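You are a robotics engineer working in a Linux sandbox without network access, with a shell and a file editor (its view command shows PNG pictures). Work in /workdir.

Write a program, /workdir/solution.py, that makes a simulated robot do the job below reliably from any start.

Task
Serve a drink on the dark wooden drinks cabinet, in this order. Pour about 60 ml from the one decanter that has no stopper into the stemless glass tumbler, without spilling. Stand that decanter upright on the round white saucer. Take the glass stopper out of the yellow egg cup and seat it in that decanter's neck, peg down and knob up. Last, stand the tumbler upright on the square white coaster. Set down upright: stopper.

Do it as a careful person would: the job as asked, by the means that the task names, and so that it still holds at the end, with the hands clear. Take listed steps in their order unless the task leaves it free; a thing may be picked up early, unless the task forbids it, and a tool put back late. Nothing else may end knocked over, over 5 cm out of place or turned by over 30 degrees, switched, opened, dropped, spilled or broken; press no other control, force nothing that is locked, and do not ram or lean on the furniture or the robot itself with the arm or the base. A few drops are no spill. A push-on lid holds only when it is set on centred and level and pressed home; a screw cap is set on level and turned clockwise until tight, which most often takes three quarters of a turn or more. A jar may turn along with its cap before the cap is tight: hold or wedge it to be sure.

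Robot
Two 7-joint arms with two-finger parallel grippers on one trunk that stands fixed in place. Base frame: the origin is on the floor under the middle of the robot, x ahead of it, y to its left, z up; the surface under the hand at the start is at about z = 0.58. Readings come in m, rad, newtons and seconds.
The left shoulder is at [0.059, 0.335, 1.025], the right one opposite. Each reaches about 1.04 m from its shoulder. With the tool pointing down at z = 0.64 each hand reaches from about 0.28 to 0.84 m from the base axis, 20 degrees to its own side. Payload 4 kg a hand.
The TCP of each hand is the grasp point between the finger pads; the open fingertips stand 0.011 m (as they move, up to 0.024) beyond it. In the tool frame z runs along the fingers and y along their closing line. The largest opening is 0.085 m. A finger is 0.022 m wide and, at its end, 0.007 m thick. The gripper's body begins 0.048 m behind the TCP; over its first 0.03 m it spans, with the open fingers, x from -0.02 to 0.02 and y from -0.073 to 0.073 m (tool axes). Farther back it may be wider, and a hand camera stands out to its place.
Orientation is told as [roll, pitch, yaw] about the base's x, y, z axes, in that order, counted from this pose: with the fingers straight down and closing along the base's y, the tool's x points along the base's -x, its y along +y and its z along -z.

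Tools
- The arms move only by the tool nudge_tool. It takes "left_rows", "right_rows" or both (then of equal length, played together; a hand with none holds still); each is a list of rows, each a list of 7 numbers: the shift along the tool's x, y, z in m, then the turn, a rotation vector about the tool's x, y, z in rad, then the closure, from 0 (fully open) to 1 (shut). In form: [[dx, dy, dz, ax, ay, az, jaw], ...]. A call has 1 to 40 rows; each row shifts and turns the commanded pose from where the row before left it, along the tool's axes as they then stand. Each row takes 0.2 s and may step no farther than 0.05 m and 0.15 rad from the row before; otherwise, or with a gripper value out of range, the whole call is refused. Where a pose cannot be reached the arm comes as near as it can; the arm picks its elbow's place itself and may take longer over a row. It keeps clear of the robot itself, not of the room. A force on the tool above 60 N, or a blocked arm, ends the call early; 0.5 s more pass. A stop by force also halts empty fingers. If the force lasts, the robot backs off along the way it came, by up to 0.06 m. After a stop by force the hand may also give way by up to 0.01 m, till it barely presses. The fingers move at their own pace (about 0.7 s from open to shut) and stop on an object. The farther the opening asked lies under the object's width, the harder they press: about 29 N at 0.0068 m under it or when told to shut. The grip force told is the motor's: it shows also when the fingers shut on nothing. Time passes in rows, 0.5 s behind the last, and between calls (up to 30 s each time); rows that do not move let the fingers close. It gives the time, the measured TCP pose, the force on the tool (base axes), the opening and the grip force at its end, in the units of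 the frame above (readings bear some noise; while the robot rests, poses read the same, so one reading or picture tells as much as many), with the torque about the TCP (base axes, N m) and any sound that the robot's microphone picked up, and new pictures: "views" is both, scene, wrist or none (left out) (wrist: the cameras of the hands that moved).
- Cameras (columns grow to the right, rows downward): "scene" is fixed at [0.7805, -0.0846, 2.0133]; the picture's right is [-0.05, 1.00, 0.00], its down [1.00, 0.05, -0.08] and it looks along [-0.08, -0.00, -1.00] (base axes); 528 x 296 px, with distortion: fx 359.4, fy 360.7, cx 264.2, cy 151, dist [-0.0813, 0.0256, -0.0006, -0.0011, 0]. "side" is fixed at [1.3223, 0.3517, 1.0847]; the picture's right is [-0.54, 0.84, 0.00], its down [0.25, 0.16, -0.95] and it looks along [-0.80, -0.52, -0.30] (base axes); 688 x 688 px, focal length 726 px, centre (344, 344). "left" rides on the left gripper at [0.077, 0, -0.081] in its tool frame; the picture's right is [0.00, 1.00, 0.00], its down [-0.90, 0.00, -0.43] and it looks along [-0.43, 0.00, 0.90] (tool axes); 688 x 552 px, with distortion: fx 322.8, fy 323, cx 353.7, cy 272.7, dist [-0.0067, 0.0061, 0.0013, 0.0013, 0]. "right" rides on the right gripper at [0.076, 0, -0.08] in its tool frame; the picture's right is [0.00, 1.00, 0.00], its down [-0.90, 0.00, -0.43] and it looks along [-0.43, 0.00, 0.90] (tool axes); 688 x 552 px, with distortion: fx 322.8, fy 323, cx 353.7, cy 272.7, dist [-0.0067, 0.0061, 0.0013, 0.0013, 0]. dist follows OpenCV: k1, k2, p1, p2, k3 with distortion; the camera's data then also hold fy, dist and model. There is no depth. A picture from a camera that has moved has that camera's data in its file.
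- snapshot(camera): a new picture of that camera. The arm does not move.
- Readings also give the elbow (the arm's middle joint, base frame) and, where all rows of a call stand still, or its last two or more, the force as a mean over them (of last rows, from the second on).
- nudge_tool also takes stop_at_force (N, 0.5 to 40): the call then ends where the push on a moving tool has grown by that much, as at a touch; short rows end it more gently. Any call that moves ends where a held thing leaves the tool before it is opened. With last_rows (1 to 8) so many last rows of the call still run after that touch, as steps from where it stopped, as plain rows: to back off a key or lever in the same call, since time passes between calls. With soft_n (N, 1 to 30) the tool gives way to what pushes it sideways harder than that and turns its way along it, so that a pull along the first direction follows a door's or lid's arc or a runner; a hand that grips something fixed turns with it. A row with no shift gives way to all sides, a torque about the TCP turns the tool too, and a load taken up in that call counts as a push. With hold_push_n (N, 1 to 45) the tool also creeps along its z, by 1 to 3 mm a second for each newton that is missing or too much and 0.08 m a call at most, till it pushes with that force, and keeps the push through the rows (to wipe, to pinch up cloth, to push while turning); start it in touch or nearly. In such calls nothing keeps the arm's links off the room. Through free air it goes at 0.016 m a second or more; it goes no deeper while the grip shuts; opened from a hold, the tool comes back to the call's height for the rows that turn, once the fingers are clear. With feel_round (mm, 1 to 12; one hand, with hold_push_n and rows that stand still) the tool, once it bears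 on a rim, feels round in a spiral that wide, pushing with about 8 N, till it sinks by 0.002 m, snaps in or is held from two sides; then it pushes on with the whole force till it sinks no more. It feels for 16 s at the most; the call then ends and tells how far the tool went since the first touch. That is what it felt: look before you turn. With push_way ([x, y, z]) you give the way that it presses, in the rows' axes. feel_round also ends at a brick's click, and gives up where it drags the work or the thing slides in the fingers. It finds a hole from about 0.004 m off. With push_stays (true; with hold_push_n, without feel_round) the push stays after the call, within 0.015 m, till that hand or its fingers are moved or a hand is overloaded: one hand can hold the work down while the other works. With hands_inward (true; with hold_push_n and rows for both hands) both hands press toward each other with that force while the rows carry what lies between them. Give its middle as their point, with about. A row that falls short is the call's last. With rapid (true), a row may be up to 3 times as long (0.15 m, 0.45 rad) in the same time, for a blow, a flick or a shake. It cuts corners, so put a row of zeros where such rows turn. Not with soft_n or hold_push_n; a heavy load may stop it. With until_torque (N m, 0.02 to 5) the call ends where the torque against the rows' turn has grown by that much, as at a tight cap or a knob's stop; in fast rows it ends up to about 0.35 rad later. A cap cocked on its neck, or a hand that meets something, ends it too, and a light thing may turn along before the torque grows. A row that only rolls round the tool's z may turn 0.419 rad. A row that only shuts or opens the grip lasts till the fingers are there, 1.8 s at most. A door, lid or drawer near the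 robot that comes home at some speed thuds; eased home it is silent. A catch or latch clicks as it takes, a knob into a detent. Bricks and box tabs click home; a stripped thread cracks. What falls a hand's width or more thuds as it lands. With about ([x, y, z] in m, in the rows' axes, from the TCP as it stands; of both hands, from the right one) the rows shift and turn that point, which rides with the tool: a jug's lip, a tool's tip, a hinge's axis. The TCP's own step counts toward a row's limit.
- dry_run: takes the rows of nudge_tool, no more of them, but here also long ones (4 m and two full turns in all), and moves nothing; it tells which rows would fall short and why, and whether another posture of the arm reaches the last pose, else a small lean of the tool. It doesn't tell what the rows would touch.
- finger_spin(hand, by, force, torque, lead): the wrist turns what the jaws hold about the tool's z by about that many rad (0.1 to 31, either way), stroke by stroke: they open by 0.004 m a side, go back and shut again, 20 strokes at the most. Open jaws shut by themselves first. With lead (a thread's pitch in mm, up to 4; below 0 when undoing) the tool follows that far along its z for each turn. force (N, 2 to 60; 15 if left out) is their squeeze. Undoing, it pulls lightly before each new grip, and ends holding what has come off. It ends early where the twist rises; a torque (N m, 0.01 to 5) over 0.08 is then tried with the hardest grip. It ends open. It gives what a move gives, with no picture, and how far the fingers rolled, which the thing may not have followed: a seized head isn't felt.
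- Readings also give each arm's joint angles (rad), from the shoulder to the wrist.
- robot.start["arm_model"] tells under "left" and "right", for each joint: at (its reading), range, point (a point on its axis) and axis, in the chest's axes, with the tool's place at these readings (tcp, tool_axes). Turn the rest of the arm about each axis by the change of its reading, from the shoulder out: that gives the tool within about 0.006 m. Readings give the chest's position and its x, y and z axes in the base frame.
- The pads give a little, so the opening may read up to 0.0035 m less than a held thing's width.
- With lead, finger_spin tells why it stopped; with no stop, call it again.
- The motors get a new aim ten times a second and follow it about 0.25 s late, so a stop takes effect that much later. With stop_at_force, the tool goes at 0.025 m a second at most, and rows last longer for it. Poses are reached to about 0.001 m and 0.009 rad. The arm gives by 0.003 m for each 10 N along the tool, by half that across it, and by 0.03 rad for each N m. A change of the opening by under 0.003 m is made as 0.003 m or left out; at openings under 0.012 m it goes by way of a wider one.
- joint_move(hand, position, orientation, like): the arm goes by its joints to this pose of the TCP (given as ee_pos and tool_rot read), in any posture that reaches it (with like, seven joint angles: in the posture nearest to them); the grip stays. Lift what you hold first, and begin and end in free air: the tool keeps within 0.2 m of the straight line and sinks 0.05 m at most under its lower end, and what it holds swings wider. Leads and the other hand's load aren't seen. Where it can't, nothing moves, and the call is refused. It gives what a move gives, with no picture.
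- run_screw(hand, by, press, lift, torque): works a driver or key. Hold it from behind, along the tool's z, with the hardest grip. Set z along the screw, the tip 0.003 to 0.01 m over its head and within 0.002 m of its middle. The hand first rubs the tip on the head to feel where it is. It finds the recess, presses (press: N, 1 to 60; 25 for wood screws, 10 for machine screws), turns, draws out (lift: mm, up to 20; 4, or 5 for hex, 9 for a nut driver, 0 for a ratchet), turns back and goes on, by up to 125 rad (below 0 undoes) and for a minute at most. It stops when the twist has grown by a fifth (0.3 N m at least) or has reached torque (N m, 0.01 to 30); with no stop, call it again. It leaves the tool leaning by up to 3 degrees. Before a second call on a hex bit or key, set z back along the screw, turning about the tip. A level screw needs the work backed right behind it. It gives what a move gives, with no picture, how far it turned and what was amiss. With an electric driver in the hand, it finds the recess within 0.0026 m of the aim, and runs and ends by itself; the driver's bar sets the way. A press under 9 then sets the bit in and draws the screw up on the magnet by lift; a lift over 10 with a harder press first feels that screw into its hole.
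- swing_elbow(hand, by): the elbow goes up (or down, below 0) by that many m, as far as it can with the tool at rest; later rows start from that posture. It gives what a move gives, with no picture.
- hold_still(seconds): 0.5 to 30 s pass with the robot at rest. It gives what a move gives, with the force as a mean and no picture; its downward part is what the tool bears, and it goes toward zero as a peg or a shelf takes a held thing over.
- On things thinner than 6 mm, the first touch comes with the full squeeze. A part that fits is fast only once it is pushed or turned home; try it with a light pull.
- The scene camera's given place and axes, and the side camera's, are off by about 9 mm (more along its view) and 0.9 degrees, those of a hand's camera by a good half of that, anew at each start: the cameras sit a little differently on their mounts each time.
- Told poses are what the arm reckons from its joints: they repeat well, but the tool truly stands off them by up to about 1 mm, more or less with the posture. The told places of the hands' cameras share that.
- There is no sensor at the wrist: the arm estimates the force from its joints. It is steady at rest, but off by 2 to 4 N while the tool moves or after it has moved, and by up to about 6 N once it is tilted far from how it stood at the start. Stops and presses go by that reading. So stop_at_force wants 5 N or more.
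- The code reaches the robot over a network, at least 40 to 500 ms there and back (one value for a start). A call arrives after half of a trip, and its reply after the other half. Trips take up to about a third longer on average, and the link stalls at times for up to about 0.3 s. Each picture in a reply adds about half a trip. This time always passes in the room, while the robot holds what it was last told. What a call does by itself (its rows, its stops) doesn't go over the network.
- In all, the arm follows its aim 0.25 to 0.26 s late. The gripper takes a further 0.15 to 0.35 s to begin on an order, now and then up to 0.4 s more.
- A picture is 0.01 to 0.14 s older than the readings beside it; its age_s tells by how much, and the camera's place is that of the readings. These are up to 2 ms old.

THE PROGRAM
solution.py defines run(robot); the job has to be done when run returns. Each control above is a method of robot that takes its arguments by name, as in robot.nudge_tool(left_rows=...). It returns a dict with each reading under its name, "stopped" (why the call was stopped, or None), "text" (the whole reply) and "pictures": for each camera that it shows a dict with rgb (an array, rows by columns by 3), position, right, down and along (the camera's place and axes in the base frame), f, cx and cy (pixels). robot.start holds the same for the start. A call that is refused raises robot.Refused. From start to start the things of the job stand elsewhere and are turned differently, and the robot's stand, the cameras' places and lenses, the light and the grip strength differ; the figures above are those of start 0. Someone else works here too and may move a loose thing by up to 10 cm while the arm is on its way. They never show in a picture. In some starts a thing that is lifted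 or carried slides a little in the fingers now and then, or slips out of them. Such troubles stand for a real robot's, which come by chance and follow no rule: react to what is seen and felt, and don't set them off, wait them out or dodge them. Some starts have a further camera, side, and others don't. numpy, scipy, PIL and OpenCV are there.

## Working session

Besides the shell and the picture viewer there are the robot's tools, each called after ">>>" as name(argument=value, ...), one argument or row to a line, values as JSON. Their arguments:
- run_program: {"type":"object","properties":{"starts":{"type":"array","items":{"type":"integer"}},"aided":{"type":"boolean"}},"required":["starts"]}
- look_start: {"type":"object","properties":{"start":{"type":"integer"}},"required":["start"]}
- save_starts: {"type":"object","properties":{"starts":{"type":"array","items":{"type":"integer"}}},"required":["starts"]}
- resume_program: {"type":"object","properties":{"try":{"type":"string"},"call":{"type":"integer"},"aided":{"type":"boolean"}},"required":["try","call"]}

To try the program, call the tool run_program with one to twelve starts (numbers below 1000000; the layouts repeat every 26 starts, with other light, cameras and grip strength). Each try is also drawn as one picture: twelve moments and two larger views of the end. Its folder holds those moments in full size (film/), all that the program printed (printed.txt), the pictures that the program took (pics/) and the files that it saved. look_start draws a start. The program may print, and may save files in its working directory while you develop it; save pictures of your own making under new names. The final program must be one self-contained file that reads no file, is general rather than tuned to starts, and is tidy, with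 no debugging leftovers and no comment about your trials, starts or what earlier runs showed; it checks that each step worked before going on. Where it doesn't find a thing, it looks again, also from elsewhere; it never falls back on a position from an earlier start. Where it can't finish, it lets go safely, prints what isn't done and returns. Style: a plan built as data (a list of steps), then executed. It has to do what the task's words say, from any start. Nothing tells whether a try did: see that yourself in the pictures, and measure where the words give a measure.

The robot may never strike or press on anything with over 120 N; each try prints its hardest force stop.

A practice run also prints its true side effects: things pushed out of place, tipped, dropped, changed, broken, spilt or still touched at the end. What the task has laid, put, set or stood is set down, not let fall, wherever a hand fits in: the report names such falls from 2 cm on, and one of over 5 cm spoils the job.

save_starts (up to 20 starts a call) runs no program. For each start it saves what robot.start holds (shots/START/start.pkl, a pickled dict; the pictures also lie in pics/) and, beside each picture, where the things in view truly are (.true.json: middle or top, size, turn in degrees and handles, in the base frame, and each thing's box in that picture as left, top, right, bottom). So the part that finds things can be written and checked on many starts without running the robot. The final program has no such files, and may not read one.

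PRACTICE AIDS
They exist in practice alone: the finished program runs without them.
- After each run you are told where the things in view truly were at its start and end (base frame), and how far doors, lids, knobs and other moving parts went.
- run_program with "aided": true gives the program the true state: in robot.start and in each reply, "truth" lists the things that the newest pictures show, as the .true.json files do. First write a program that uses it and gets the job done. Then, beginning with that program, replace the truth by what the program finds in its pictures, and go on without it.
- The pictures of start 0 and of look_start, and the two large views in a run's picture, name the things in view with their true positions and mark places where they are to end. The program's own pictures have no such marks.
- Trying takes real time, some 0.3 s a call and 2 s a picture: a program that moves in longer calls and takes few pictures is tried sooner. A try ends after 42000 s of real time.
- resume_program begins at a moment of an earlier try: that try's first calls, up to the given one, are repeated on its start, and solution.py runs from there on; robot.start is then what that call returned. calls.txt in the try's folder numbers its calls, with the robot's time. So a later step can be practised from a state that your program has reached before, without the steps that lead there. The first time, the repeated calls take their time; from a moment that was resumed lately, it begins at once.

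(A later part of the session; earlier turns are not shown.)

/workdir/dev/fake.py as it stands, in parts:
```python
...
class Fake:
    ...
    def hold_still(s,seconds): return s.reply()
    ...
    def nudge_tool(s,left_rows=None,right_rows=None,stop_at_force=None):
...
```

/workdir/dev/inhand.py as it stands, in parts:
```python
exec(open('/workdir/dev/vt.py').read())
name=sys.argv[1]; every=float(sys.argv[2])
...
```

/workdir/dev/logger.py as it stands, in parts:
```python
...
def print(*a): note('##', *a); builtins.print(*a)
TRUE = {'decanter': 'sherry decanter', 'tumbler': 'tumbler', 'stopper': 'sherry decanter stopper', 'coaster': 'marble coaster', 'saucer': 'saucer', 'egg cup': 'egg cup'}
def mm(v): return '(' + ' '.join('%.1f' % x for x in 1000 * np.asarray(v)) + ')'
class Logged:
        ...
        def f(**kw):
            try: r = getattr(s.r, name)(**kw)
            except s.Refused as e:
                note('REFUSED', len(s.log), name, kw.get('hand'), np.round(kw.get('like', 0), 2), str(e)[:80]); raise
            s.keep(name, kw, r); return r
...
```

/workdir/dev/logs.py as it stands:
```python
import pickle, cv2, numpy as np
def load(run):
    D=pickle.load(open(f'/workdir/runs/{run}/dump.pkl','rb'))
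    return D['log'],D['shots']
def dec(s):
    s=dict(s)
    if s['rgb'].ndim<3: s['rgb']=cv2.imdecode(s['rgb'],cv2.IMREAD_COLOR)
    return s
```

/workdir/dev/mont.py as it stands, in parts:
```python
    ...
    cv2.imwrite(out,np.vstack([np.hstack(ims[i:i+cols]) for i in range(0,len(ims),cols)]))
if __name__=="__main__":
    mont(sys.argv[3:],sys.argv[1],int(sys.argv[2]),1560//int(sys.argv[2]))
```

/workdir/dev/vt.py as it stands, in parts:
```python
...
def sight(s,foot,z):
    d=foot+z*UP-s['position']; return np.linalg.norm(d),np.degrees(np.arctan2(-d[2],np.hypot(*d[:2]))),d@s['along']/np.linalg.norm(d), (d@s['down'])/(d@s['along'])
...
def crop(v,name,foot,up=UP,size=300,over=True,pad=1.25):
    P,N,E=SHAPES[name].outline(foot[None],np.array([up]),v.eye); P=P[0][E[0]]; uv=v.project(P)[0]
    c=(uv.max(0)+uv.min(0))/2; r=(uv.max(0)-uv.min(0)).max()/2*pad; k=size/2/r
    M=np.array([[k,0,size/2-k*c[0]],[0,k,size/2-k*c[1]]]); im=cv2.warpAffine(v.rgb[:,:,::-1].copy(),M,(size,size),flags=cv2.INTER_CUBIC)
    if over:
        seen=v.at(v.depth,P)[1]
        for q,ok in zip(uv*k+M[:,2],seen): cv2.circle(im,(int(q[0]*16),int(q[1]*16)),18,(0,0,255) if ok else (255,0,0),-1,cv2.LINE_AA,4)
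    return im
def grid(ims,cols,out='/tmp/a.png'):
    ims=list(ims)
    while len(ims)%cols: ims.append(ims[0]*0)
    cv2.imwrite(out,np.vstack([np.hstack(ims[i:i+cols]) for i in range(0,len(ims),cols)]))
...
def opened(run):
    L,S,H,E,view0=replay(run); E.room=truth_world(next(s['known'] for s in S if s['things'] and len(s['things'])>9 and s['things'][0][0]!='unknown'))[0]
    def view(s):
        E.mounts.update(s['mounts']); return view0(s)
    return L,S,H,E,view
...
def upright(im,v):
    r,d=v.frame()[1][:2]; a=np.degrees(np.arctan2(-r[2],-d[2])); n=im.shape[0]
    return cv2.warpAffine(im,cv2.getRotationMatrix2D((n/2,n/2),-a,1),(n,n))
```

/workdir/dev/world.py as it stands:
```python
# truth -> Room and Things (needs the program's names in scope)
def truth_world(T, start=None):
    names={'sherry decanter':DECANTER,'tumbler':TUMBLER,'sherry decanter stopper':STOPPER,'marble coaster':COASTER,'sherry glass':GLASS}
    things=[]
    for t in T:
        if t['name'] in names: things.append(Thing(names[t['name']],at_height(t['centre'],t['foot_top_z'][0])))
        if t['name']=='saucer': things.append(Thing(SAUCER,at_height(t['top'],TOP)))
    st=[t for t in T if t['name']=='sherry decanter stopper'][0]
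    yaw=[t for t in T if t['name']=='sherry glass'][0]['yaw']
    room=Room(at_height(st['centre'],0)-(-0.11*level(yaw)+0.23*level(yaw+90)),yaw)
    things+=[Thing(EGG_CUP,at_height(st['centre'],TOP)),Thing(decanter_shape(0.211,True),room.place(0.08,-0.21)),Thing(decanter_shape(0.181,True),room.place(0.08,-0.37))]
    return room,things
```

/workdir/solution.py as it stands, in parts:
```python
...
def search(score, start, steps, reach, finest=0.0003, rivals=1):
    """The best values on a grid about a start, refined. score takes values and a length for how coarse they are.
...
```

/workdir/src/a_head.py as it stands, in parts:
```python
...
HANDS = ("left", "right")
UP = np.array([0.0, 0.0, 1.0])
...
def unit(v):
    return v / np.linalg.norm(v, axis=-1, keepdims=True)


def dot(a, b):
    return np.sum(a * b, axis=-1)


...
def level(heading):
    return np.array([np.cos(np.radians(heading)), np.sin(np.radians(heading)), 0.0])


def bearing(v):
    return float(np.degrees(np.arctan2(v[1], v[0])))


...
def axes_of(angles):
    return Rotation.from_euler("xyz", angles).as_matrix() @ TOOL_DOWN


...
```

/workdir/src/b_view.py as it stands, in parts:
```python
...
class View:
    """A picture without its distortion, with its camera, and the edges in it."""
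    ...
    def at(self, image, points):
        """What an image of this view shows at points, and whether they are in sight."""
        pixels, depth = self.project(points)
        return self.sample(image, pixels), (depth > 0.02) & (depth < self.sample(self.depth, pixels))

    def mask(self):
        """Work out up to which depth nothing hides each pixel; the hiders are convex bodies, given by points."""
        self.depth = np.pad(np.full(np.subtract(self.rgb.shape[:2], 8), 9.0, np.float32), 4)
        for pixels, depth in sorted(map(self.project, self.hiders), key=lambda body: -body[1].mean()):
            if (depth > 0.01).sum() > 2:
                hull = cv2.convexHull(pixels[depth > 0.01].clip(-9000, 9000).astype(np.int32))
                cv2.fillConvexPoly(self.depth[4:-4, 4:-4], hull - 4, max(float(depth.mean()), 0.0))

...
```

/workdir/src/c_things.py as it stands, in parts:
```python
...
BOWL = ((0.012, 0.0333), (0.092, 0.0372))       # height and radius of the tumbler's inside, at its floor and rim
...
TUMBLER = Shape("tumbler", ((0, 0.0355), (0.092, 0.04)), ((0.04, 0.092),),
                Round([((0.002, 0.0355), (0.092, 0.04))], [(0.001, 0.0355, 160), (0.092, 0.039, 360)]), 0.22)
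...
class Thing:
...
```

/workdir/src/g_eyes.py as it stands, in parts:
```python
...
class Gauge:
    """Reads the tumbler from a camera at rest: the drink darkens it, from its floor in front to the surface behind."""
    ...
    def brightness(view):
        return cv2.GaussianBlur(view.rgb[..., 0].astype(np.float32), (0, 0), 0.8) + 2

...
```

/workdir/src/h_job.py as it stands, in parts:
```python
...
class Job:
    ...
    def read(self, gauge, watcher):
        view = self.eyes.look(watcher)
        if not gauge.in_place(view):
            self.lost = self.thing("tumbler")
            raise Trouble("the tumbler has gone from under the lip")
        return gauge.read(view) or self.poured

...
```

```bash
cd /workdir && cat src/b_view.py
```

```text
# ------------------------------------------------------------------------------------ pictures

class View:
    """A picture without its distortion, with its camera, and the edges in it."""

    def __init__(self, picture, mounts, hiders=()):
        self.camera, self.mounts = picture["camera"], mounts
        self.told = np.array(picture["position"]), np.array([picture[k] for k in ("right", "down", "along")])
        self.focal = np.array([picture["f"], picture.get("fy", picture["f"])], np.float32)
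        self.centre = np.array([picture["cx"], picture["cy"]], np.float32) - 0.5
        lens = np.array([[self.focal[0], 0, self.centre[0]], [0, self.focal[1], self.centre[1]], [0, 0, 1]])
        rgb = np.ascontiguousarray(picture["rgb"])
        maps = cv2.initUndistortRectifyMap(lens, np.array(picture.get("dist", np.zeros(5))), None, lens,
                                           rgb.shape[1::-1], cv2.CV_32FC1)
        self.rgb = cv2.remap(rgb, *maps, cv2.INTER_CUBIC, borderMode=cv2.BORDER_REPLICATE)
        self.hiders, self.fields = hiders, {}
        self.mask()

    def frame(self, mount=None):
        """Place and axes (as rows) of the camera, put right by what is known of its mount."""
        mount = self.mounts[self.camera] if mount is None else mount
        position, axes = self.told
        return position + mount[3:] @ axes, turn(mount[:3]) @ axes

    @property
    def eye(self):
        return self.frame()[0]

    def project(self, points, mount=None):
        position, axes = self.frame(mount)
        local = (points - position) @ axes.T
        return local[..., :2] / np.maximum(local[..., 2:], 1e-3) * self.focal + self.centre, local[..., 2]

    @staticmethod
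    def sample(image, pixels):
        flat = np.ascontiguousarray(pixels, np.float32).reshape(-1, pixels.shape[-2], 2)
        parts = [cv2.remap(image, part, None, cv2.INTER_LINEAR) for part in np.array_split(flat, 1 + len(flat) // 30000)]
        return np.concatenate(parts).reshape(pixels.shape[:-1] + image.shape[2:])

    def at(self, image, points):
        """What an image of this view shows at points, and whether they are in sight."""
        pixels, depth = self.project(points)
        return self.sample(image, pixels), (depth > 0.02) & (depth < self.sample(self.depth, pixels))

    def mask(self):
        """Work out up to which depth nothing hides each pixel; the hiders are convex bodies, given by points."""
        self.depth = np.pad(np.full(np.subtract(self.rgb.shape[:2], 8), 9.0, np.float32), 4)
        for pixels, depth in sorted(map(self.project, self.hiders), key=lambda body: -body[1].mean()):
            if (depth > 0.01).sum() > 2:
                hull = cv2.convexHull(pixels[depth > 0.01].clip(-9000, 9000).astype(np.int32))
                cv2.fillConvexPoly(self.depth[4:-4, 4:-4], hull - 4, max(float(depth.mean()), 0.0))

    def hidden_by(self, hiders):
        """This view with other hiders."""
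        view = copy(self)
        view.hiders = hiders
        view.mask()
        return view

    def share(self, colour):
        """How much each pixel is of this colour; a clear difference is about 1."""
        rgb = self.rgb.astype(np.float32)
        red, green, blue = np.moveaxis(rgb, 2, 0)
        bright = np.percentile(rgb[::4, ::4].min(axis=2), 92)
        if colour == "white":
            return np.log(np.maximum(rgb.min(axis=2), 0.25 * bright) + 25) / 0.9
        if colour in ("light", "dark"):
            return np.log(rgb.mean(axis=2) + 15) / (2.3 if colour == "light" else -2.3)
        if colour == "yellow":
            return (((np.minimum(red, 1.1 * green) - blue) / (red + 25) - 0.25) / 0.4).clip(0, 1)
        return np.interp(green / bright, (0.08, 0.2, 0.34, 0.48), (0, 1, 1, 0)).astype(np.float32)

    def field(self, colour, blur):
        """For a colour: the way in which it fades. For none: the edges' direction, as a doubled angle.

        Either is about 1 long on a clear edge.
        """
        if (colour, blur) not in self.fields:
            image = self.share(colour)[..., None] if colour else np.sqrt(self.rgb.astype(np.float32) + 12)
            if colour or not blur:
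                spread = max(blur, 0.8)
                smooth = cv2.GaussianBlur(image, (0, 0), spread)
                gx, gy = (cv2.Sobel(smooth, cv2.CV_32F, a, 1 - a, scale=1 / 8) for a in (1, 0))
            if colour:
                field = -2.5 * np.hypot(spread, 1) * np.dstack([gx, gy])
            elif blur:
                field = cv2.GaussianBlur(self.field(None, 0), (0, 0), blur)
            else:
                strength = (gx * gx + gy * gy).mean(axis=2)
                floor = 4 * np.percentile(strength[::3, ::3], 40) + 0.002
                field = np.dstack([(gx * gx - gy * gy).mean(axis=2), 2 * (gx * gy).mean(axis=2)])
                field /= np.sqrt((strength + 0.3) * (strength + floor))[..., None]
            self.fields[colour, blur] = field.astype(np.float32)
        return self.fields[colour, blur]

    def across(self, points, normals, colour, blur):
        """How well edges run through points across these normals, and whether they are in sight."""
        field, seen = self.at(self.field(colour, blur), points)
        x, y = np.moveaxis(normals @ self.frame()[1][:2].T, -1, 0)
        square = x * x + y * y + 1e-12
        if colour:
            return (field[..., 0] * x + field[..., 1] * y) / np.sqrt(square), seen
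        return (field[..., 0] * (x * x - y * y) + field[..., 1] * 2 * x * y) / square, seen


class Round:
    """The outline of a round thing: walls of (height, radius); rings and a ball of (height, radius, degrees in view)."""

    def __init__(self, walls=(), rings=(), ball=None, colour=None, step=0.006):
        self.colour, self.ball = colour, ball
        self.walls = np.array([(z0 + t * (z1 - z0), r0 + t * (r1 - r0), (r1 - r0) / (z1 - z0))
                               for wall in walls for (z0, r0), (z1, r1) in zip(wall, wall[1:])
                               for t in self.shares(np.hypot(z1 - z0, r1 - r0) / step)] * 2).reshape(-1, 3)
        self.rings = np.array([(z, r, np.radians(arc) * (t - 0.5)) for z, r, arc in rings
                               for t in self.shares(np.radians(arc) * r / step)]).reshape(-1, 3)
        self.around = np.radians(ball[2]) * (self.shares(np.radians(ball[2]) * ball[1] / step) - 0.5) if ball else None

    @staticmethod
    def shares(count):
        count = max(1, round(count))
        return (np.arange(count) + 0.5) / count

    def __call__(self, foot, up, eye):
        """For each pose: points on the outline, the outward normals there, and which of the points exist."""
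        rise = dot(eye - foot, up)[:, None]
        front = eye - foot - rise * up
        far = np.linalg.norm(front, axis=1, keepdims=True) + 1e-9
        frame = np.stack([front / far, np.cross(up, front / far), up + 0 * front], axis=1)
        z, r, slope = self.walls.T
        cos = (r - slope * (z - rise)) / far
        exists = np.abs(cos) < 0.97
        sin = np.sqrt(1 - cos.clip(-1, 1) ** 2) * np.repeat([1, -1], len(z) // 2)
        parts = [((r * cos, r * sin, z), (cos, sin, -slope))]
        z, r, angle = self.rings.T
        cos, sin = np.cos(angle), np.sin(angle)
        parts.append(((r * cos, r * sin, z), ((rise - z) * cos, (rise - z) * sin, r - far * cos)))
        if self.ball:
            (z, r, _), dip = self.ball, np.arctan2(rise - self.ball[0], far)
            normal = -np.sin(dip) * np.cos(self.around), np.sin(self.around), np.cos(dip) * np.cos(self.around)
            parts.append(((r * normal[0], r * normal[1], z + r * normal[2]), normal))
        points, normals = (np.concatenate([np.stack(np.broadcast_arrays(*part[i], far)[:3], axis=2) for part in parts], axis=1)
                           for i in (0, 1))
        exists = np.pad(exists, ((0, 0), (0, points.shape[1] - exists.shape[1])), constant_values=True)
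        return foot[:, None] + points @ frame, normals @ frame, exists


class Slab:
    """The outline of a level slab with four corners. Its pose is the middle of its underside, and its heading."""

    def __init__(self, half, height, colour=None, step=0.008):
        self.colour, self.height = colour, height
        self.edge = np.array([(half[k % 2], half[1 - k % 2] * (1.9 * t - 0.95), 90 * k)
                              for k in range(4) for t in Round.shares(2 * half[1 - k % 2] / step)])

    def __call__(self, foot, ahead, eye):
        out, along, side = self.edge.T
        angle = np.arctan2(ahead[..., 1:2], ahead[..., :1]) + np.radians(side) + 0 * foot[:, :1]
        outward = np.stack([np.cos(angle), np.sin(angle), 0 * angle], axis=2)
        tangent = np.cross(UP, outward)
        points = foot[:, None] + out[:, None] * outward + along[:, None] * tangent
        points[..., 2] += np.where(dot(eye - points, outward) > 0, 0.15, 1) * self.height
        return points, np.cross(tangent, eye - points), np.ones(angle.shape, bool)


def match(outline, foot, axis, views, coarse=0.0):
    """How well an outline shows at each of these poses, give or take so much; and how much of it is in sight."""
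    total, count = 0.0, 0.0
    for view in views:
        points, normals, exists = outline(foot, axis, view.eye)
        spread = 0.5 * coarse * view.focal[0] / np.linalg.norm(points[len(points) // 2].mean(axis=0) - view.eye)
        fit, seen = view.across(points, normals, outline.colour, 2 ** round(np.log2(spread)) if spread > 0.7 else 0)
        total, count = total + np.mean(fit * (seen & exists), axis=1), count + np.mean(seen & exists, axis=1)
    return total / (count + 0.3), count


def search(score, start, steps, reach, finest=0.0003, rivals=1):
    """The best values on a grid about a start, refined. score takes values and a length for how coarse they are.

    steps are the grid's (the first is a length), and reach tells how many of them it goes each way.
    """
    steps, results = np.array(steps, float), []
    grid = start + steps * np.array(list(product(*(range(-n, n + 1) for n in np.broadcast_to(reach, len(steps))))))
    scores = np.concatenate([score(part, steps[0]) for part in np.array_split(grid, 1 + len(grid) // 4000)])
    near = np.array(list(product(*[(-2, -1, 0, 1, 2) if len(steps) < 3 else (-1, 0, 1)] * len(steps))))
    for _ in range(rivals):
        best, step = grid[np.argmax(scores)], steps
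        scores[(np.abs(grid - best) < 2.5 * steps).all(axis=1)] = -np.inf
        while step[0] > finest:
            step = step * 0.6
            fits = score(best + near * step, step[0])
            best = best + near[np.argmax(fits)] * step
        results.append((float(fits.max()), best))
    return max(results, key=lambda result: result[0])
```

```bash
cd /workdir && cat > dev/gv.py <<'EOF'
# gauge pictures: python3 dev/gv.py run i0 i1 step
exec(open('/workdir/dev/vt.py').read())
def series(run):
    L,S,H,E,view=opened(run)
    k=next(i for i,s in enumerate(S) if 'read/' in s['tag']); R=[s for s in S if 'read/' in s['tag']]
    s0=S[k-1]; foot=dict(s0['things'])['tumbler']
    return s0,R,foot,view
def cut(v,foot,size=220,pad=1.5): return upright(crop(v,'tumbler',foot,size=size,over=False,pad=pad),v)
if __name__=='__main__':
    ims=[]
    for a in sys.argv[1:]:
        run,idx=a.split(':'); s0,R,foot,view=series(run); v0=view(s0)
        print(run,len(R),'sight',np.round(sight(s0,foot,0.03),2))
        ims.append(cut(v0,foot))
        for i in eval(idx):
            im=cut(view(R[i]),foot); cv2.putText(im,str(i),(3,14),0,0.5,(0,255,255)); ims.append(im)
    grid(ims,7)
EOF
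python3 dev/gv.py "014_start48:[12,16,18,20,21,22,23,24,25,26,27,28,29,30,31]+[32]*0" "014_start26:[20,21,22,23,24,25,28,29,30,31,34]"
```

```text
014_start48 33 sight [ 0.42 30.13  1.   -0.  ]
014_start26 101 sight [ 0.28 29.88  1.   -0.  ]
```

View /tmp/a.png

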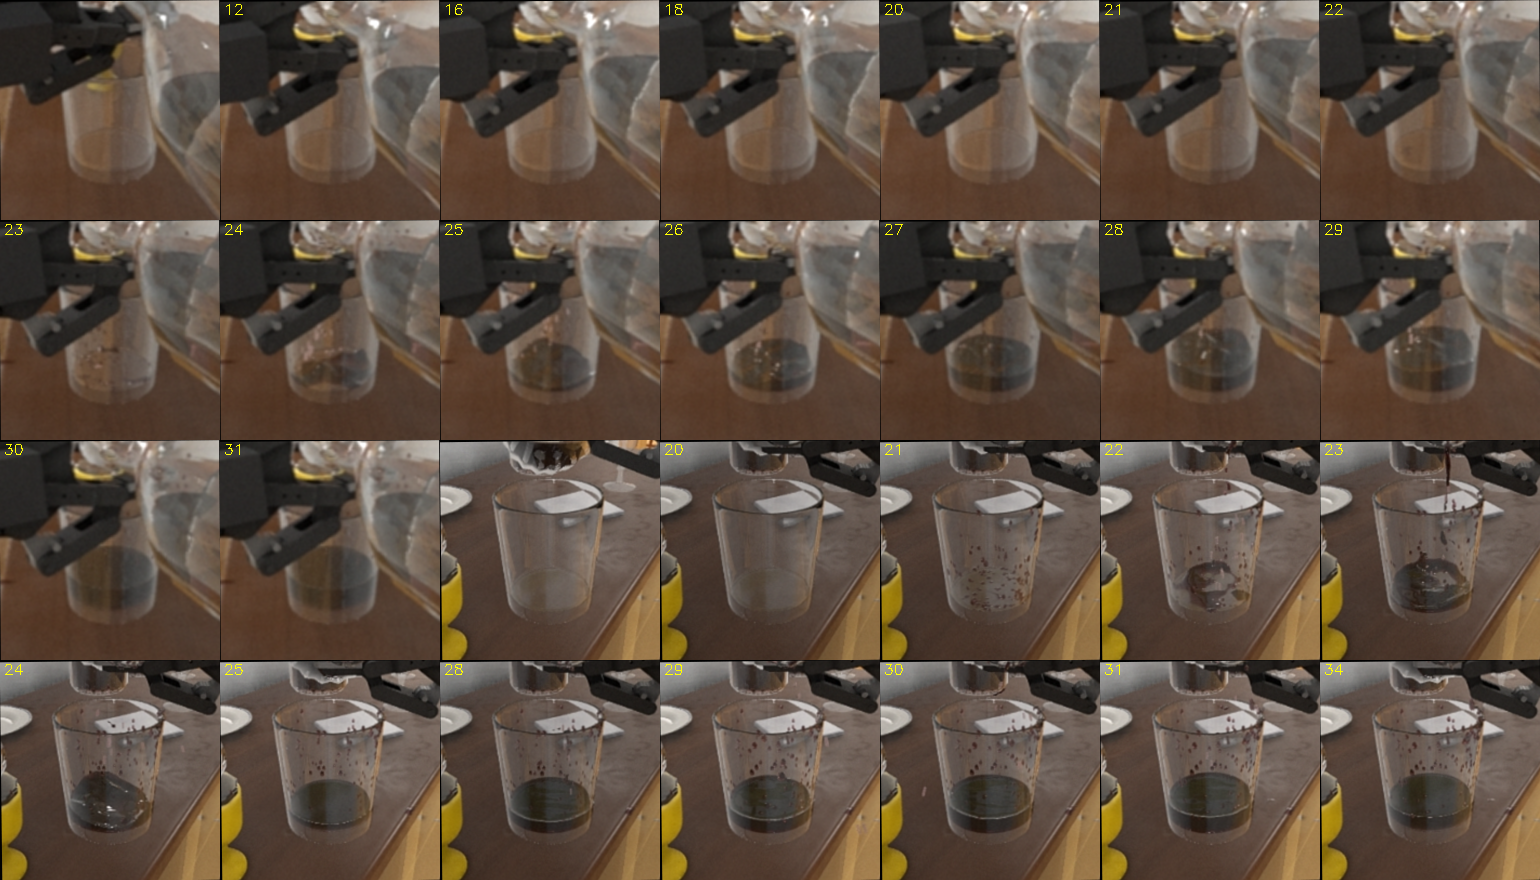

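```bash
cd /workdir && ls runs; cat > dev/gs.py <<'EOF'
# cache gauge strips of all runs
import pickle,os
exec(open('/workdir/dev/gv.py').read().split("if __name__")[0])
for run in sys.argv[1:]:
    try: s0,R,foot,view=series(run)
    except Exception as e: print(run,'skip',repr(e)[:50]); continue
    v0=view(s0); out=[]
    for s in R:
        v=view(s); v.fields={}; out.append((v,s['state']['t'],(tr(s,'sherry decanter') or [{}])[0].get('tilt')))
    keep=lambda v:dict(camera=v.camera,mounts=dict(v.mounts),told=v.told,focal=v.focal,centre=v.centre,rgb=cv2.imencode('.png',v.rgb)[1],hiders=v.hiders)
    pickle.dump((foot,keep(v0),[(keep(v),t,k) for v,t,k in out]),open('/workdir/dev/g_%s.pkl'%run,'wb')); print(run,len(R),np.round(sight(s0,foot,0.03),2))
EOF
python3 dev/gs.py $(ls runs | grep -E "^0(0[6-9]|1)")
```

```text
003_start0
004_start0
005_start0
006_start0
007_start0
008_start0
008_start2
008_start3
008_start7
009_start0
010_start0
011_start26
011_start27
011_start30
012_start30
013_start27
014_start26
014_start29
014_start30
014_start33
014_start35
014_start48
006_start0 skip IndexError('tuple index out of range')
007_start0 skip IndexError('tuple index out of range')
008_start0 skip KeyError('things')
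008_start2 skip KeyError('things')
008_start3 skip KeyError('things')
008_start7 skip KeyError('things')
009_start0 skip FileNotFoundError(2, 'No such file or directory')
010_start0 skip FileNotFoundError(2, 'No such file or directory')
011_start26 29 [ 0.28 29.81  1.    0.  ]
011_start27 55 [ 0.28 29.87  1.   -0.  ]
011_start30 33 [ 0.34 24.06  1.   -0.  ]
012_start30 skip FileNotFoundError(2, 'No such file or directory')
013_start27 skip FileNotFoundError(2, 'No such file or directory')
014_start26 101 [ 0.28 29.88  1.   -0.  ]
014_start29 27 [ 0.28 30.17  1.   -0.  ]
014_start30 37 [ 0.34 30.11  1.   -0.  ]
014_start33 34 [ 0.42 18.02  1.    0.  ]
014_start35 35 [ 0.42 17.97  1.    0.  ]
014_start48 33 [ 0.42 30.13  1.   -0.  ]
```

```bash
cd /workdir && cat > dev/gt.py <<'EOF'
import pickle,glob
exec(open('/workdir/dev/gv.py').read().split("if __name__")[0])
def revive(d):
    v=View.__new__(View); v.__dict__.update(d); v.rgb=cv2.imdecode(d['rgb'],1); v.fields={}; v.mask(); return v
def pour(run):
    foot,v0,R=pickle.load(open('/workdir/dev/g_%s.pkl'%run,'rb')); return Thing(TUMBLER,foot),revive(v0),[(revive(d),t,k) for d,t,k in R]
RUNS=[f[15:-4] for f in sorted(glob.glob('/workdir/dev/g_*.pkl'))]
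EOF
cat > /tmp/t.py <<'EOF'
exec(open('/workdir/dev/gt.py').read())
ims=[]
for run,idx in (('014_start35',[14,16,17,18,19,20,21,23,24,26,27,28,29,33]),('014_start33',[23,24,25,26,27,28,29,30,31,32,33,33,33,33])):
    t,v0,R=pour(run); g=Gauge(t,v0); a=[];b=[]
    for i in idx:
        v=R[i][0]; im=cut(v,t.foot,110,1.1); cv2.putText(im,'%d:%s'%(i,(lambda r:r and round(r))(g.read(v))),(1,10),0,0.4,(0,255,255)); a.append(im)
        ratio=g.brightness(v)/g.before; d=1-ratio/np.median(ratio[::4,::4]); w=copy(v); w.rgb=np.dstack([(128+d*300).clip(0,255).astype(np.uint8)]*3); b.append(cut(w,t.foot,110,1.1))
    ims+=a+b
grid(ims,14)
EOF
python3 /tmp/t.py
```

```text
(no output)
```

View /tmp/a.png

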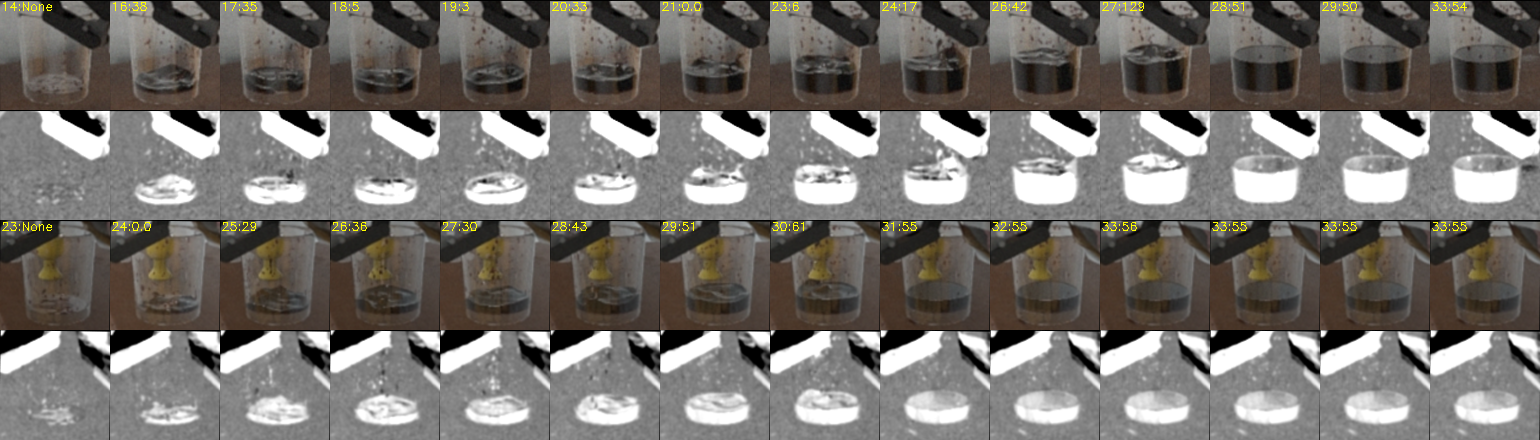

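```bash
cd /workdir && cat > /tmp/g2.py <<'EOF'
class Gauge2(Gauge):
    LEVELS = BOWL[0][0] + np.arange(-0.003, 0.05, 0.0004)
    MODE=0
    def __init__(self, tumbler, view):
        Gauge.__init__(self,tumbler,view)
        self.heights = np.arange(0.0, 0.09, 0.0005)
        outward = np.array([level(bearing(view.eye - self.foot) + a) for a in np.degrees(np.arcsin(np.linspace(-0.9, 0.9, 31)))])
        z = self.heights[:, None, None]
        wall = np.interp(z, *np.transpose(BOWL)) * outward
        self.points = self.foot + z * UP + wall
        ray = self.points - view.eye
        self.near = z[..., 0] + 0 * ray[..., 0]
        self.far = self.near - 2 * ray[..., 2] * dot(wall, ray) / dot(ray, ray * [1, 1, 0])

    def read(self, view):
        ratio = self.brightness(view) / self.before
        darker, seen = view.at(1 - ratio / np.median(ratio[::4, ::4]), self.points)
        seen &= self.seen0 if hasattr(self,'seen0') else True
        darker = darker.clip(-0.45, 0.45)
        rows = (darker*seen).sum(axis=1)/(seen.sum(axis=1)+3)
        step = np.convolve(rows, np.repeat([1, -1], 6), "same") / 6
        low = np.flatnonzero(np.abs(self.heights-BOWL[0][0])<0.007)
        k = low[step[low].argmax()]
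        if step[k] > 0.08: self.floors.append(self.heights[k]-0.00025)
        floor = np.median(self.floors or [BOWL[0][0]])
        some = seen & (self.near > floor)
        near, far, d = self.near[some], self.far[some], darker[some]
        depths = np.arange(0, 0.05, 0.0003)
        levels = floor + depths[:, None]
        A, C = near < levels, far > levels
        B = ~A & ~C
        if self.MODE==0: d=d.clip(-0.1); e=d
        elif self.MODE==1: e=np.abs(d); d=d
        else: d=e=np.abs(d)
        a=(A@d)/(A.sum(1)+20); b=(B@e)/(B.sum(1)+20)
        score = a*(A@d) + b*(B@e)
        k=score.argmax(); depth=depths[k]; self.info=(floor,floor+depth,a[k],b[k])
        if max(a[k],b[k])<0.08: return None
        return 1e6 * np.pi * np.interp(floor + depth / 2, *np.transpose(BOWL)) ** 2 * depth
EOF
cat > /tmp/t.py <<'EOF'
exec(open('/workdir/dev/gt.py').read()); exec(open('/tmp/g2.py').read())
for run in RUNS:
    t,v0,R=pour(run); R=R[:50]; print('==',run)
    for mode in (-1,0,1):
        g=(Gauge if mode<0 else Gauge2)(t,v0); g.MODE=mode; g.seen0=v0.at(v0.depth,Gauge2(t,v0).points)[1]
        r=[g.read(v) for v,_,_ in R]
        print('%2d'%mode,' '.join('  -' if x is None else '%3d'%x for x in r[12:]), '| early',[round(x) for x in r[:12] if x is not None], np.round(getattr(g,'info',0),3))
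EOF
python3 /tmp/t.py
```

```text
== 011_start26
-1   -   -   -   -   -   -   -   -   -  14   -  24  34  33  47  63  61 | early [] 0
 0   -   -   -   -   -   -   -   -  23  21  21  81  37  34  48  58  56 | early [] [0.009 0.025 0.363 0.3  ]
 1   -   -   -   -   -   -   -   -  19  19  21  81  37  34  48  58  56 | early [] [0.009 0.025 0.363 0.3  ]
== 011_start27
-1   -   -   -   -   -   -   -   -   -   -  12  29  32  40  52  50  50  55  55  56  58  54  54  54  58  54  54  53  52  51  50  56  57  52  51  51  51  55 | early [] 0
 0   -   -   -   -   -   -   -   -   -   -   5  27  27  36  51  45  45  52  52  53  56  50  50  51  55  49  49  50  48  47  45  53  55  48  48  48  48  53 | early [] [0.013 0.028 0.409 0.339]
 1   -   -   -   -   -   -   -   -   -  27   5  27  27  36  51  45  45  52  52  53  56  50  50  51  55  49  49  50  48  47  45  53  55  48  48  48  48  53 | early [] [0.013 0.028 0.409 0.339]
== 011_start30
-1   -   -   -   -   -   -   -   -   -   8  14  32  41  48  50  52  54  53  56  61  60 | early [] 0
 0   -   -   -   -   -   -   -   -   -   5   8  29  42  47  48  52  52  57  54  60  58 | early [] [0.01  0.027 0.389 0.232]
 1   -   -   -   -   -   -   -   -   -   5   8  29  42  46  48  49  52  57  54  59  58 | early [] [0.01  0.027 0.388 0.248]
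== 014_start26
-1   -   -   -   -   -   -   -   -   -   -   2  21  59  26  22  23  31  40  48  55  51  47  45  54  58  49  46  46  46  46  46  46  46  45  45  45  46  45 | early [] 0
 0   -   -   -   -   -   -   -   -   -   -   9  27  47  25  22  19  31  41  44  49  47  47  44  51  54  47  46  42  42  42  42  42  42  42  42  42  42  42 | early [] [0.011 0.023 0.379 0.367]
 1   -   -   -   -   -   -   -   -   -   -   9  27  47  25  22  19  31  41  44  49  47  47  44  51  54  47  46  42  42  42  42  42  42  42  42  42  42  42 | early [] [0.011 0.023 0.379 0.367]
== 014_start29
-1   -   -   -   -   -   -  24  29  41  51  55  59  56  56  56 | early [] 0
 0   -   -   -   -   -   0  18  27  39  49  51  56  51  51  51 | early [] [0.01  0.024 0.344 0.339]
 1   -   -   -   -   -  14  18  27  39  49  51  56  51  51  51 | early [] [0.01  0.024 0.344 0.339]
== 014_start30
-1   -   -   -   -   -   -   -   -  18   5  25  21  40  54  48  48  48  52  54  54  57  59  56  56  56 | early [] 0
 0   -   -   -   -   -   -   -   -   -  14  25  24  36  50  43  43  43  49  51  51  53  55  53  53  53 | early [] [0.01  0.025 0.344 0.281]
 1   -   -   -   -   -   -   -   -   -  14  25  24  36  50  43  43  43  49  51  51  53  55  53  53  53 | early [] [0.01  0.025 0.344 0.281]
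== 014_start33
-1   -   -   -   -   -   -   -   -   -   -   -   -   0  29  35  30  43  50  60  55  55  55 | early [] 0
 0   -   -   -   -   -   -   -   -   -   -   -   -  62  24  33  32  43  51  57  56  55  56 | early [] [0.012 0.028 0.375 0.218]
 1   -   -   -   -   -   -   -   -   -   -   -   0  62  24  33  32  43  51  57  56  55  56 | early [] [0.012 0.028 0.375 0.218]
== 014_start35
-1   -   -   -   1  29  34   4   2  32   0   -   5  17  16  41 129  51  49  49  57  54  54  53 | early [] 0
 0   -   -   -  17  30  63  80  46  51  69  74  85  94  95 115 128 126 126 126 132 130 130 130 | early [] [0.012 0.047 0.415 0.09 ]
 1   -   -   -  17  30  61  78  46  51  69  74  85  96  96 115 128 126 126 126 132 130 130 130 | early [] [0.012 0.047 0.415 0.102]
== 014_start48
-1   -   -   -   -   -   -   -   -   -   -   -   -   -   -   -   -   -  79   -   -   - | early [] 0
 0   -   -   -   -   -   -   -   -   -   -   -   - 109  14  28  43  67  72  71  71  71 | early [] [0.011 0.031 0.345 0.334]
 1   -   -   -   -   -   -   -   -   -   -   -   -   0  14  28  43  67  72  71  71  71 | early [] [0.011 0.031 0.345 0.334]
```

```bash
cd /workdir && ls runs/013_start27 runs/012_start30 dev; tail -40 runs/013_start27/solution.py 2>/dev/null; cat runs/013_start27/printed.txt; tail -5 runs/013_start27/calls.txt; tail -25 runs/014_start35/calls.txt | cut -c1-150
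```

```text
dev:
ba.py
base.py
build.sh
e1.py
e2.py
e3.py
e4.py
fake.py
fakeall.sh
g_011_start26.pkl
g_011_start27.pkl
g_011_start30.pkl
g_014_start26.pkl
g_014_start29.pkl
g_014_start30.pkl
g_014_start33.pkl
g_014_start35.pkl
g_014_start48.pkl
gs.py
gt.py
gv.py
inhand.py
kin0.py
logger.py
logs.py
mont.py
mounts.pkl
replay.py
truth.py
vis0.py
vt.py
world.py

runs/012_start30:
calls.txt
film
film.png
pics
printed.txt
solution.py

runs/013_start27:
calls.txt
film
film.png
pics
printed.txt
solution.py
    return cv2.Rodrigues(np.asarray(vector, float))[0]


def turn_between(a, b):
    """Rotation vector, in the axes of a, that takes a to b."""
    return Rotation.from_matrix(np.swapaxes(a, -1, -2) @ b).as_rotvec()


def facing(heading, dip):
    """Tool axes with the fingers along the heading, dipped, closing level, the camera on top."""
    h, d = np.radians(heading), np.radians(dip)
    ch, sh, cd, sd = np.cos(h), np.sin(h), np.cos(d), np.sin(d)
    return np.array([[ch * sd, sh, ch * cd], [sh * sd, -ch, sh * cd], [cd, 0.0, -sd]])


def axes_of(angles):
    return Rotation.from_euler("xyz", angles).as_matrix() @ TOOL_DOWN


def angles_of(axes):
    with warnings.catch_warnings():
        warnings.simplefilter("ignore")
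        return Rotation.from_matrix(axes @ TOOL_DOWN).as_euler("xyz")


def ring(radius, z, count):
    a = np.linspace(0, 2 * np.pi, count, endpoint=False)
    return np.column_stack([radius * np.cos(a), radius * np.sin(a), np.full(count, z)])


def run(robot):
    r = robot.hold_still(seconds=0.5)
    print(r['left_gripper_width'], r['left_ee_pos'])
    p, R = np.array(r['left_ee_pos']), axes_of(r['left_tool_rot'])
    robot.nudge_tool(left_rows=[[*map(float, 0.008 * UP @ R), 0, 0, 0, 1.0]] * 12)
    ahead = unit(R[:, 2] * [1, 1, 0]) @ R
    s = -np.sign(r['left_joint angles'][6])
    robot.nudge_tool(left_rows=[[0, 0, 0, *map(float, s * 0.07 * ahead), 1.0]] * 32)
    robot.hold_still(seconds=4)
    robot.snapshot(camera='right')
0.0772 [0.6143, -0.0784, 0.6513]
397 780.8 s hold_still
398 784.0 s nudge_tool
399 791.2 s nudge_tool
400 796.0 s hold_still
401 796.3 s snapshot
221 412.0 s joint_move
222 413.6 s nudge_tool
223 414.9 s nudge_tool
224 416.0 s nudge_tool
225 419.6 s nudge_tool
226 420.8 s nudge_tool
227 421.9 s hold_still
228 422.1 s snapshot
229 422.4 s snapshot
230 423.9 s nudge_tool
231 425.1 s hold_still
232 425.3 s snapshot
233 425.5 s snapshot
234 427.5 s nudge_tool
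235 432.2 s nudge_tool
236 433.7 s nudge_tool
237 436.6 s nudge_tool
238 437.7 s hold_still
239 437.9 s snapshot
240 438.1 s snapshot
241 442.1 s joint_move
242 445.7 s joint_move
243 445.8 s snapshot
244 446.1 s snapshot
245 446.3 s snapshot
```

```bash
cd /workdir && cat > dev/spill.py <<'EOF'
def run(robot):
    r = robot.hold_still(seconds=0.5)
    h = next(h for h in HANDS if 0.07 < r[h + '_gripper_width'] < 0.081)
    p, R = np.array(r[h + '_ee_pos']), axes_of(r[h + '_tool_rot'])
    robot.nudge_tool(**{h + '_rows': [[*map(float, 0.007 * UP @ R), 0, 0, 0, 1.0]] * 12})
    ahead = unit(R[:, 2] * [1, 1, 0]) @ R
    s = -np.sign(r[h + '_joint angles'][6])
    robot.nudge_tool(**{h + '_rows': [[0, 0, 0, *map(float, s * 0.08 * ahead), 1.0]] * 30})
    robot.hold_still(seconds=4)
EOF
cat src/a_head.py dev/spill.py > solution.py
for s in 35 48 29 30; do grep -E "take .* tumbler|REFUSED" runs/014_start$s/notes.txt | cut -c1-50; python3 - <<EOF
import pickle,re
d=pickle.load(open('runs/014_start$s/dump.pkl','rb'))
k=[int(l.split()[0]) for l in open('runs/014_start$s/notes.txt') if re.search('take .* tumbler',l)][-1]
t=d['log'][k][3]['t']; print($s,k,t,[l.strip() for l in open('runs/014_start$s/calls.txt') if l[0].isdigit() and abs(float(l.split()[1])-t)<1.3])
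EOF
done; head -3 runs/014_start35/calls.txt
```

```text
REFUSED 60 joint_move left [ 0.07  1.76  0.    1.2
219 take right tumbler dip 25 draw 0 cost 0.3 w 0.
35 219 404.6 ['219 404.6 s nudge_tool']
50 take left tumbler dip 40 draw 0 cost 15.1 w 0.0
REFUSED 195 joint_move left [ 1.26  1.63  0.43  1.
268 take left tumbler dip 25 draw 0 cost 0.6 w 0.0
48 268 507.8 ['268 507.8 s nudge_tool']
240 take left tumbler dip 25 draw 0 cost 0.3 w 0.0
29 240 568.7 ['240 568.7 s nudge_tool']
211 take left tumbler dip 25 draw 0 cost 0.3 w 0.0
30 211 375.3 ['211 375.3 s nudge_tool']
1 1.2 s hold_still
2 1.4 s snapshot
3 10.1 s joint_move
```

>>> resume_program(
  try="014_start35",
  call=219,
)

```text
start 35: the program ran to its end; ended at 420 s after 4 calls; force stops 0; side effects: stopper tipped; tumbler tipped; spilled 125 ml or g; tumbler is still touched; something was spilt; picture: runs/015_start35/film.png
truly, at the start (base frame, m): sherry decanter middle [0.938, 0.046, 0.681], turned 163.0 degrees; tumbler middle [0.637, -0.306, 0.626], turned 20.0 degrees; saucer top [0.792, -0.243, 0.585], turned -156.0 degrees; sherry decanter stopper middle [0.714, -0.007, 0.651], turned -45.0 degrees; marble coaster middle [0.559, -0.133, 0.584], turned 151.0 degrees; brandy decanter stopper middle [0.538, -0.452, 0.801], turned -45.0 degrees; port decanter stopper middle [0.424, -0.566, 0.771], turned -45.0 degrees; brandy decanter middle [0.538, -0.452, 0.686], turned -45.0 degrees; sherry glass middle [0.428, -0.3, 0.635], turned -45.0 degrees; port decanter middle [0.424, -0.566, 0.671], turned -45.0 degrees
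truly, at the end (base frame, m): sherry decanter middle [0.791, -0.246, 0.689], turned 135.0 degrees; tumbler middle [0.623, -0.317, 0.752], turned -119.0 degrees; saucer top [0.792, -0.246, 0.585], turned -154.0 degrees; sherry decanter stopper middle [0.704, -0.139, 0.603], turned -130.0 degrees; marble coaster middle [0.559, -0.133, 0.584], turned 151.0 degrees; brandy decanter stopper middle [0.538, -0.452, 0.801], turned -45.0 degrees; brandy decanter middle [0.538, -0.452, 0.686], turned -45.0 degrees; blue-rimmed saucer middle [0.792, -0.246, 0.589], turned -154.0 degrees; sherry glass middle [0.428, -0.3, 0.635], turned -45.0 degrees; egg cup middle [0.714, -0.007, 0.611], turned -45.0 degrees; wine glass middle [0.7, -0.29, 0.407], turned -45.0 degrees; wine glass middle [0.615, -0.375, 0.407], turned -45.0 degrees; wine glass middle [0.601, -0.191, 0.407], turned -45.0 degrees; wine glass middle [0.516, -0.276, 0.407], turned -45.0 degrees; port decanter stopper middle [0.424, -0.566, 0.771], turned -45.0 degrees; port decanter middle [0.424, -0.566, 0.671], turned -45.0 degrees
truly, parts that move: left glass slider slides from 0 (shut) to 360 (open) mm: 0 at the start, 0 to 0 on the way, 0 at the end
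```

>>> resume_program(
  try="014_start29",
  call=240,
)

```text
start 29: the program ran to its end; ended at 586 s after 4 calls; force stops 0; side effects: tumbler tipped; spilled 52 ml or g; tumbler is still touched; something was spilt; picture: runs/016_start29/film.png
truly, at the start (base frame, m): sherry decanter middle [0.943, 0.031, 0.681], turned 141.0 degrees; tumbler middle [0.507, -0.075, 0.626], turned 105.0 degrees; saucer top [0.702, -0.273, 0.585], turned 129.0 degrees; sherry decanter stopper middle [0.749, 0.099, 0.651], turned -45.0 degrees; marble coaster middle [0.651, 0.039, 0.584], turned 22.0 degrees; brandy decanter stopper middle [0.573, -0.346, 0.801], turned -45.0 degrees; port decanter stopper middle [0.46, -0.459, 0.771], turned -45.0 degrees; sherry glass middle [0.479, -0.21, 0.635], turned -45.0 degrees; brandy decanter middle [0.573, -0.346, 0.686], turned -45.0 degrees; sherry glass middle [0.38, -0.408, 0.635], turned -45.0 degrees; port decanter middle [0.46, -0.459, 0.671], turned -45.0 degrees
truly, at the end (base frame, m): sherry decanter middle [0.701, -0.27, 0.688], turned 103.0 degrees; tumbler middle [0.522, -0.073, 0.752], turned 89.0 degrees; saucer top [0.702, -0.273, 0.585], turned 129.0 degrees; sherry decanter stopper middle [0.701, -0.265, 0.798], turned -64.0 degrees; marble coaster middle [0.651, 0.039, 0.584], turned 22.0 degrees; sherry glass middle [0.479, -0.21, 0.635], turned -45.0 degrees; brandy decanter stopper middle [0.573, -0.346, 0.801], turned -45.0 degrees; brandy decanter middle [0.573, -0.346, 0.686], turned -45.0 degrees; blue-rimmed saucer middle [0.702, -0.273, 0.589], turned 129.0 degrees; egg cup middle [0.75, 0.099, 0.611], turned -45.0 degrees; wine glass middle [0.552, -0.169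, 0.407], turned -45.0 degrees; sherry glass middle [0.38, -0.408, 0.635], turned -45.0 degrees; wine glass middle [0.636, -0.085, 0.407], turned -45.0 degrees; port decanter stopper middle [0.46, -0.459, 0.771], turned -45.0 degrees; port decanter middle [0.46, -0.459, 0.671], turned -45.0 degrees; wine glass middle [0.721, 0.0, 0.407], turned -45.0 degrees
```

>>> resume_program(
  try="014_start48",
  call=268,
)

```text
start 48: the program ran to its end; ended at 521 s after 4 calls; force stops 0; side effects: tumbler tipped; spilled 73 ml or g; tumbler is still touched; something was spilt; picture: runs/017_start48/film.png
truly, at the start (base frame, m): sherry decanter middle [0.981, 0.118, 0.681], turned 95.0 degrees; tumbler middle [0.615, -0.039, 0.626], turned 81.0 degrees; saucer top [0.714, -0.263, 0.585], turned 31.0 degrees; sherry decanter stopper middle [0.785, 0.064, 0.651], turned -45.0 degrees; marble coaster middle [0.535, -0.211, 0.584], turned -137.0 degrees; brandy decanter stopper middle [0.608, -0.382, 0.801], turned -45.0 degrees; port decanter stopper middle [0.495, -0.495, 0.771], turned -45.0 degrees; sherry glass middle [0.439, -0.24, 0.635], turned -45.0 degrees; brandy decanter middle [0.608, -0.382, 0.686], turned -45.0 degrees; port decanter middle [0.495, -0.495, 0.671], turned -45.0 degrees; sherry glass middle [0.34, -0.438, 0.635], turned -45.0 degrees
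truly, at the end (base frame, m): sherry decanter middle [0.714, -0.264, 0.689], turned 70.0 degrees; tumbler middle [0.696, -0.029, 0.752], turned 144.0 degrees; saucer top [0.714, -0.263, 0.585], turned 31.0 degrees; sherry decanter stopper middle [0.716, -0.267, 0.799], turned -68.0 degrees; marble coaster middle [0.535, -0.211, 0.584], turned -137.0 degrees; egg cup middle [0.785, 0.064, 0.611], turned -45.0 degrees; sherry glass middle [0.439, -0.24, 0.635], turned -45.0 degrees; brandy decanter stopper middle [0.608, -0.382, 0.801], turned -45.0 degrees; blue-rimmed saucer middle [0.714, -0.263, 0.589], turned 31.0 degrees; brandy decanter middle [0.608, -0.382, 0.686], turned -45.0 degrees; sherry glass middle [0.841, 0.163, 0.635], turned -45.0 degrees; port decanter stopper middle [0.495, -0.495, 0.771], turned -45.0 degrees; port decanter middle [0.495, -0.495, 0.671], turned -45.0 degrees; sherry glass middle [0.34, -0.438, 0.635], turned -45.0 degrees; left glass slider middle [0.721, 0.112, 0.318], slid to 0.0 (shut 0.0, open 0.36)
truly, parts that move: left glass slider slides from 0 (shut) to 360 (open) mm: 0 at the start, 0 to 0 on the way, 0 at the end; right glass slider slides from 0 (shut) to 360 (open) mm: 0 at the start, 0 to 0 on the way, 0 at the end
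```

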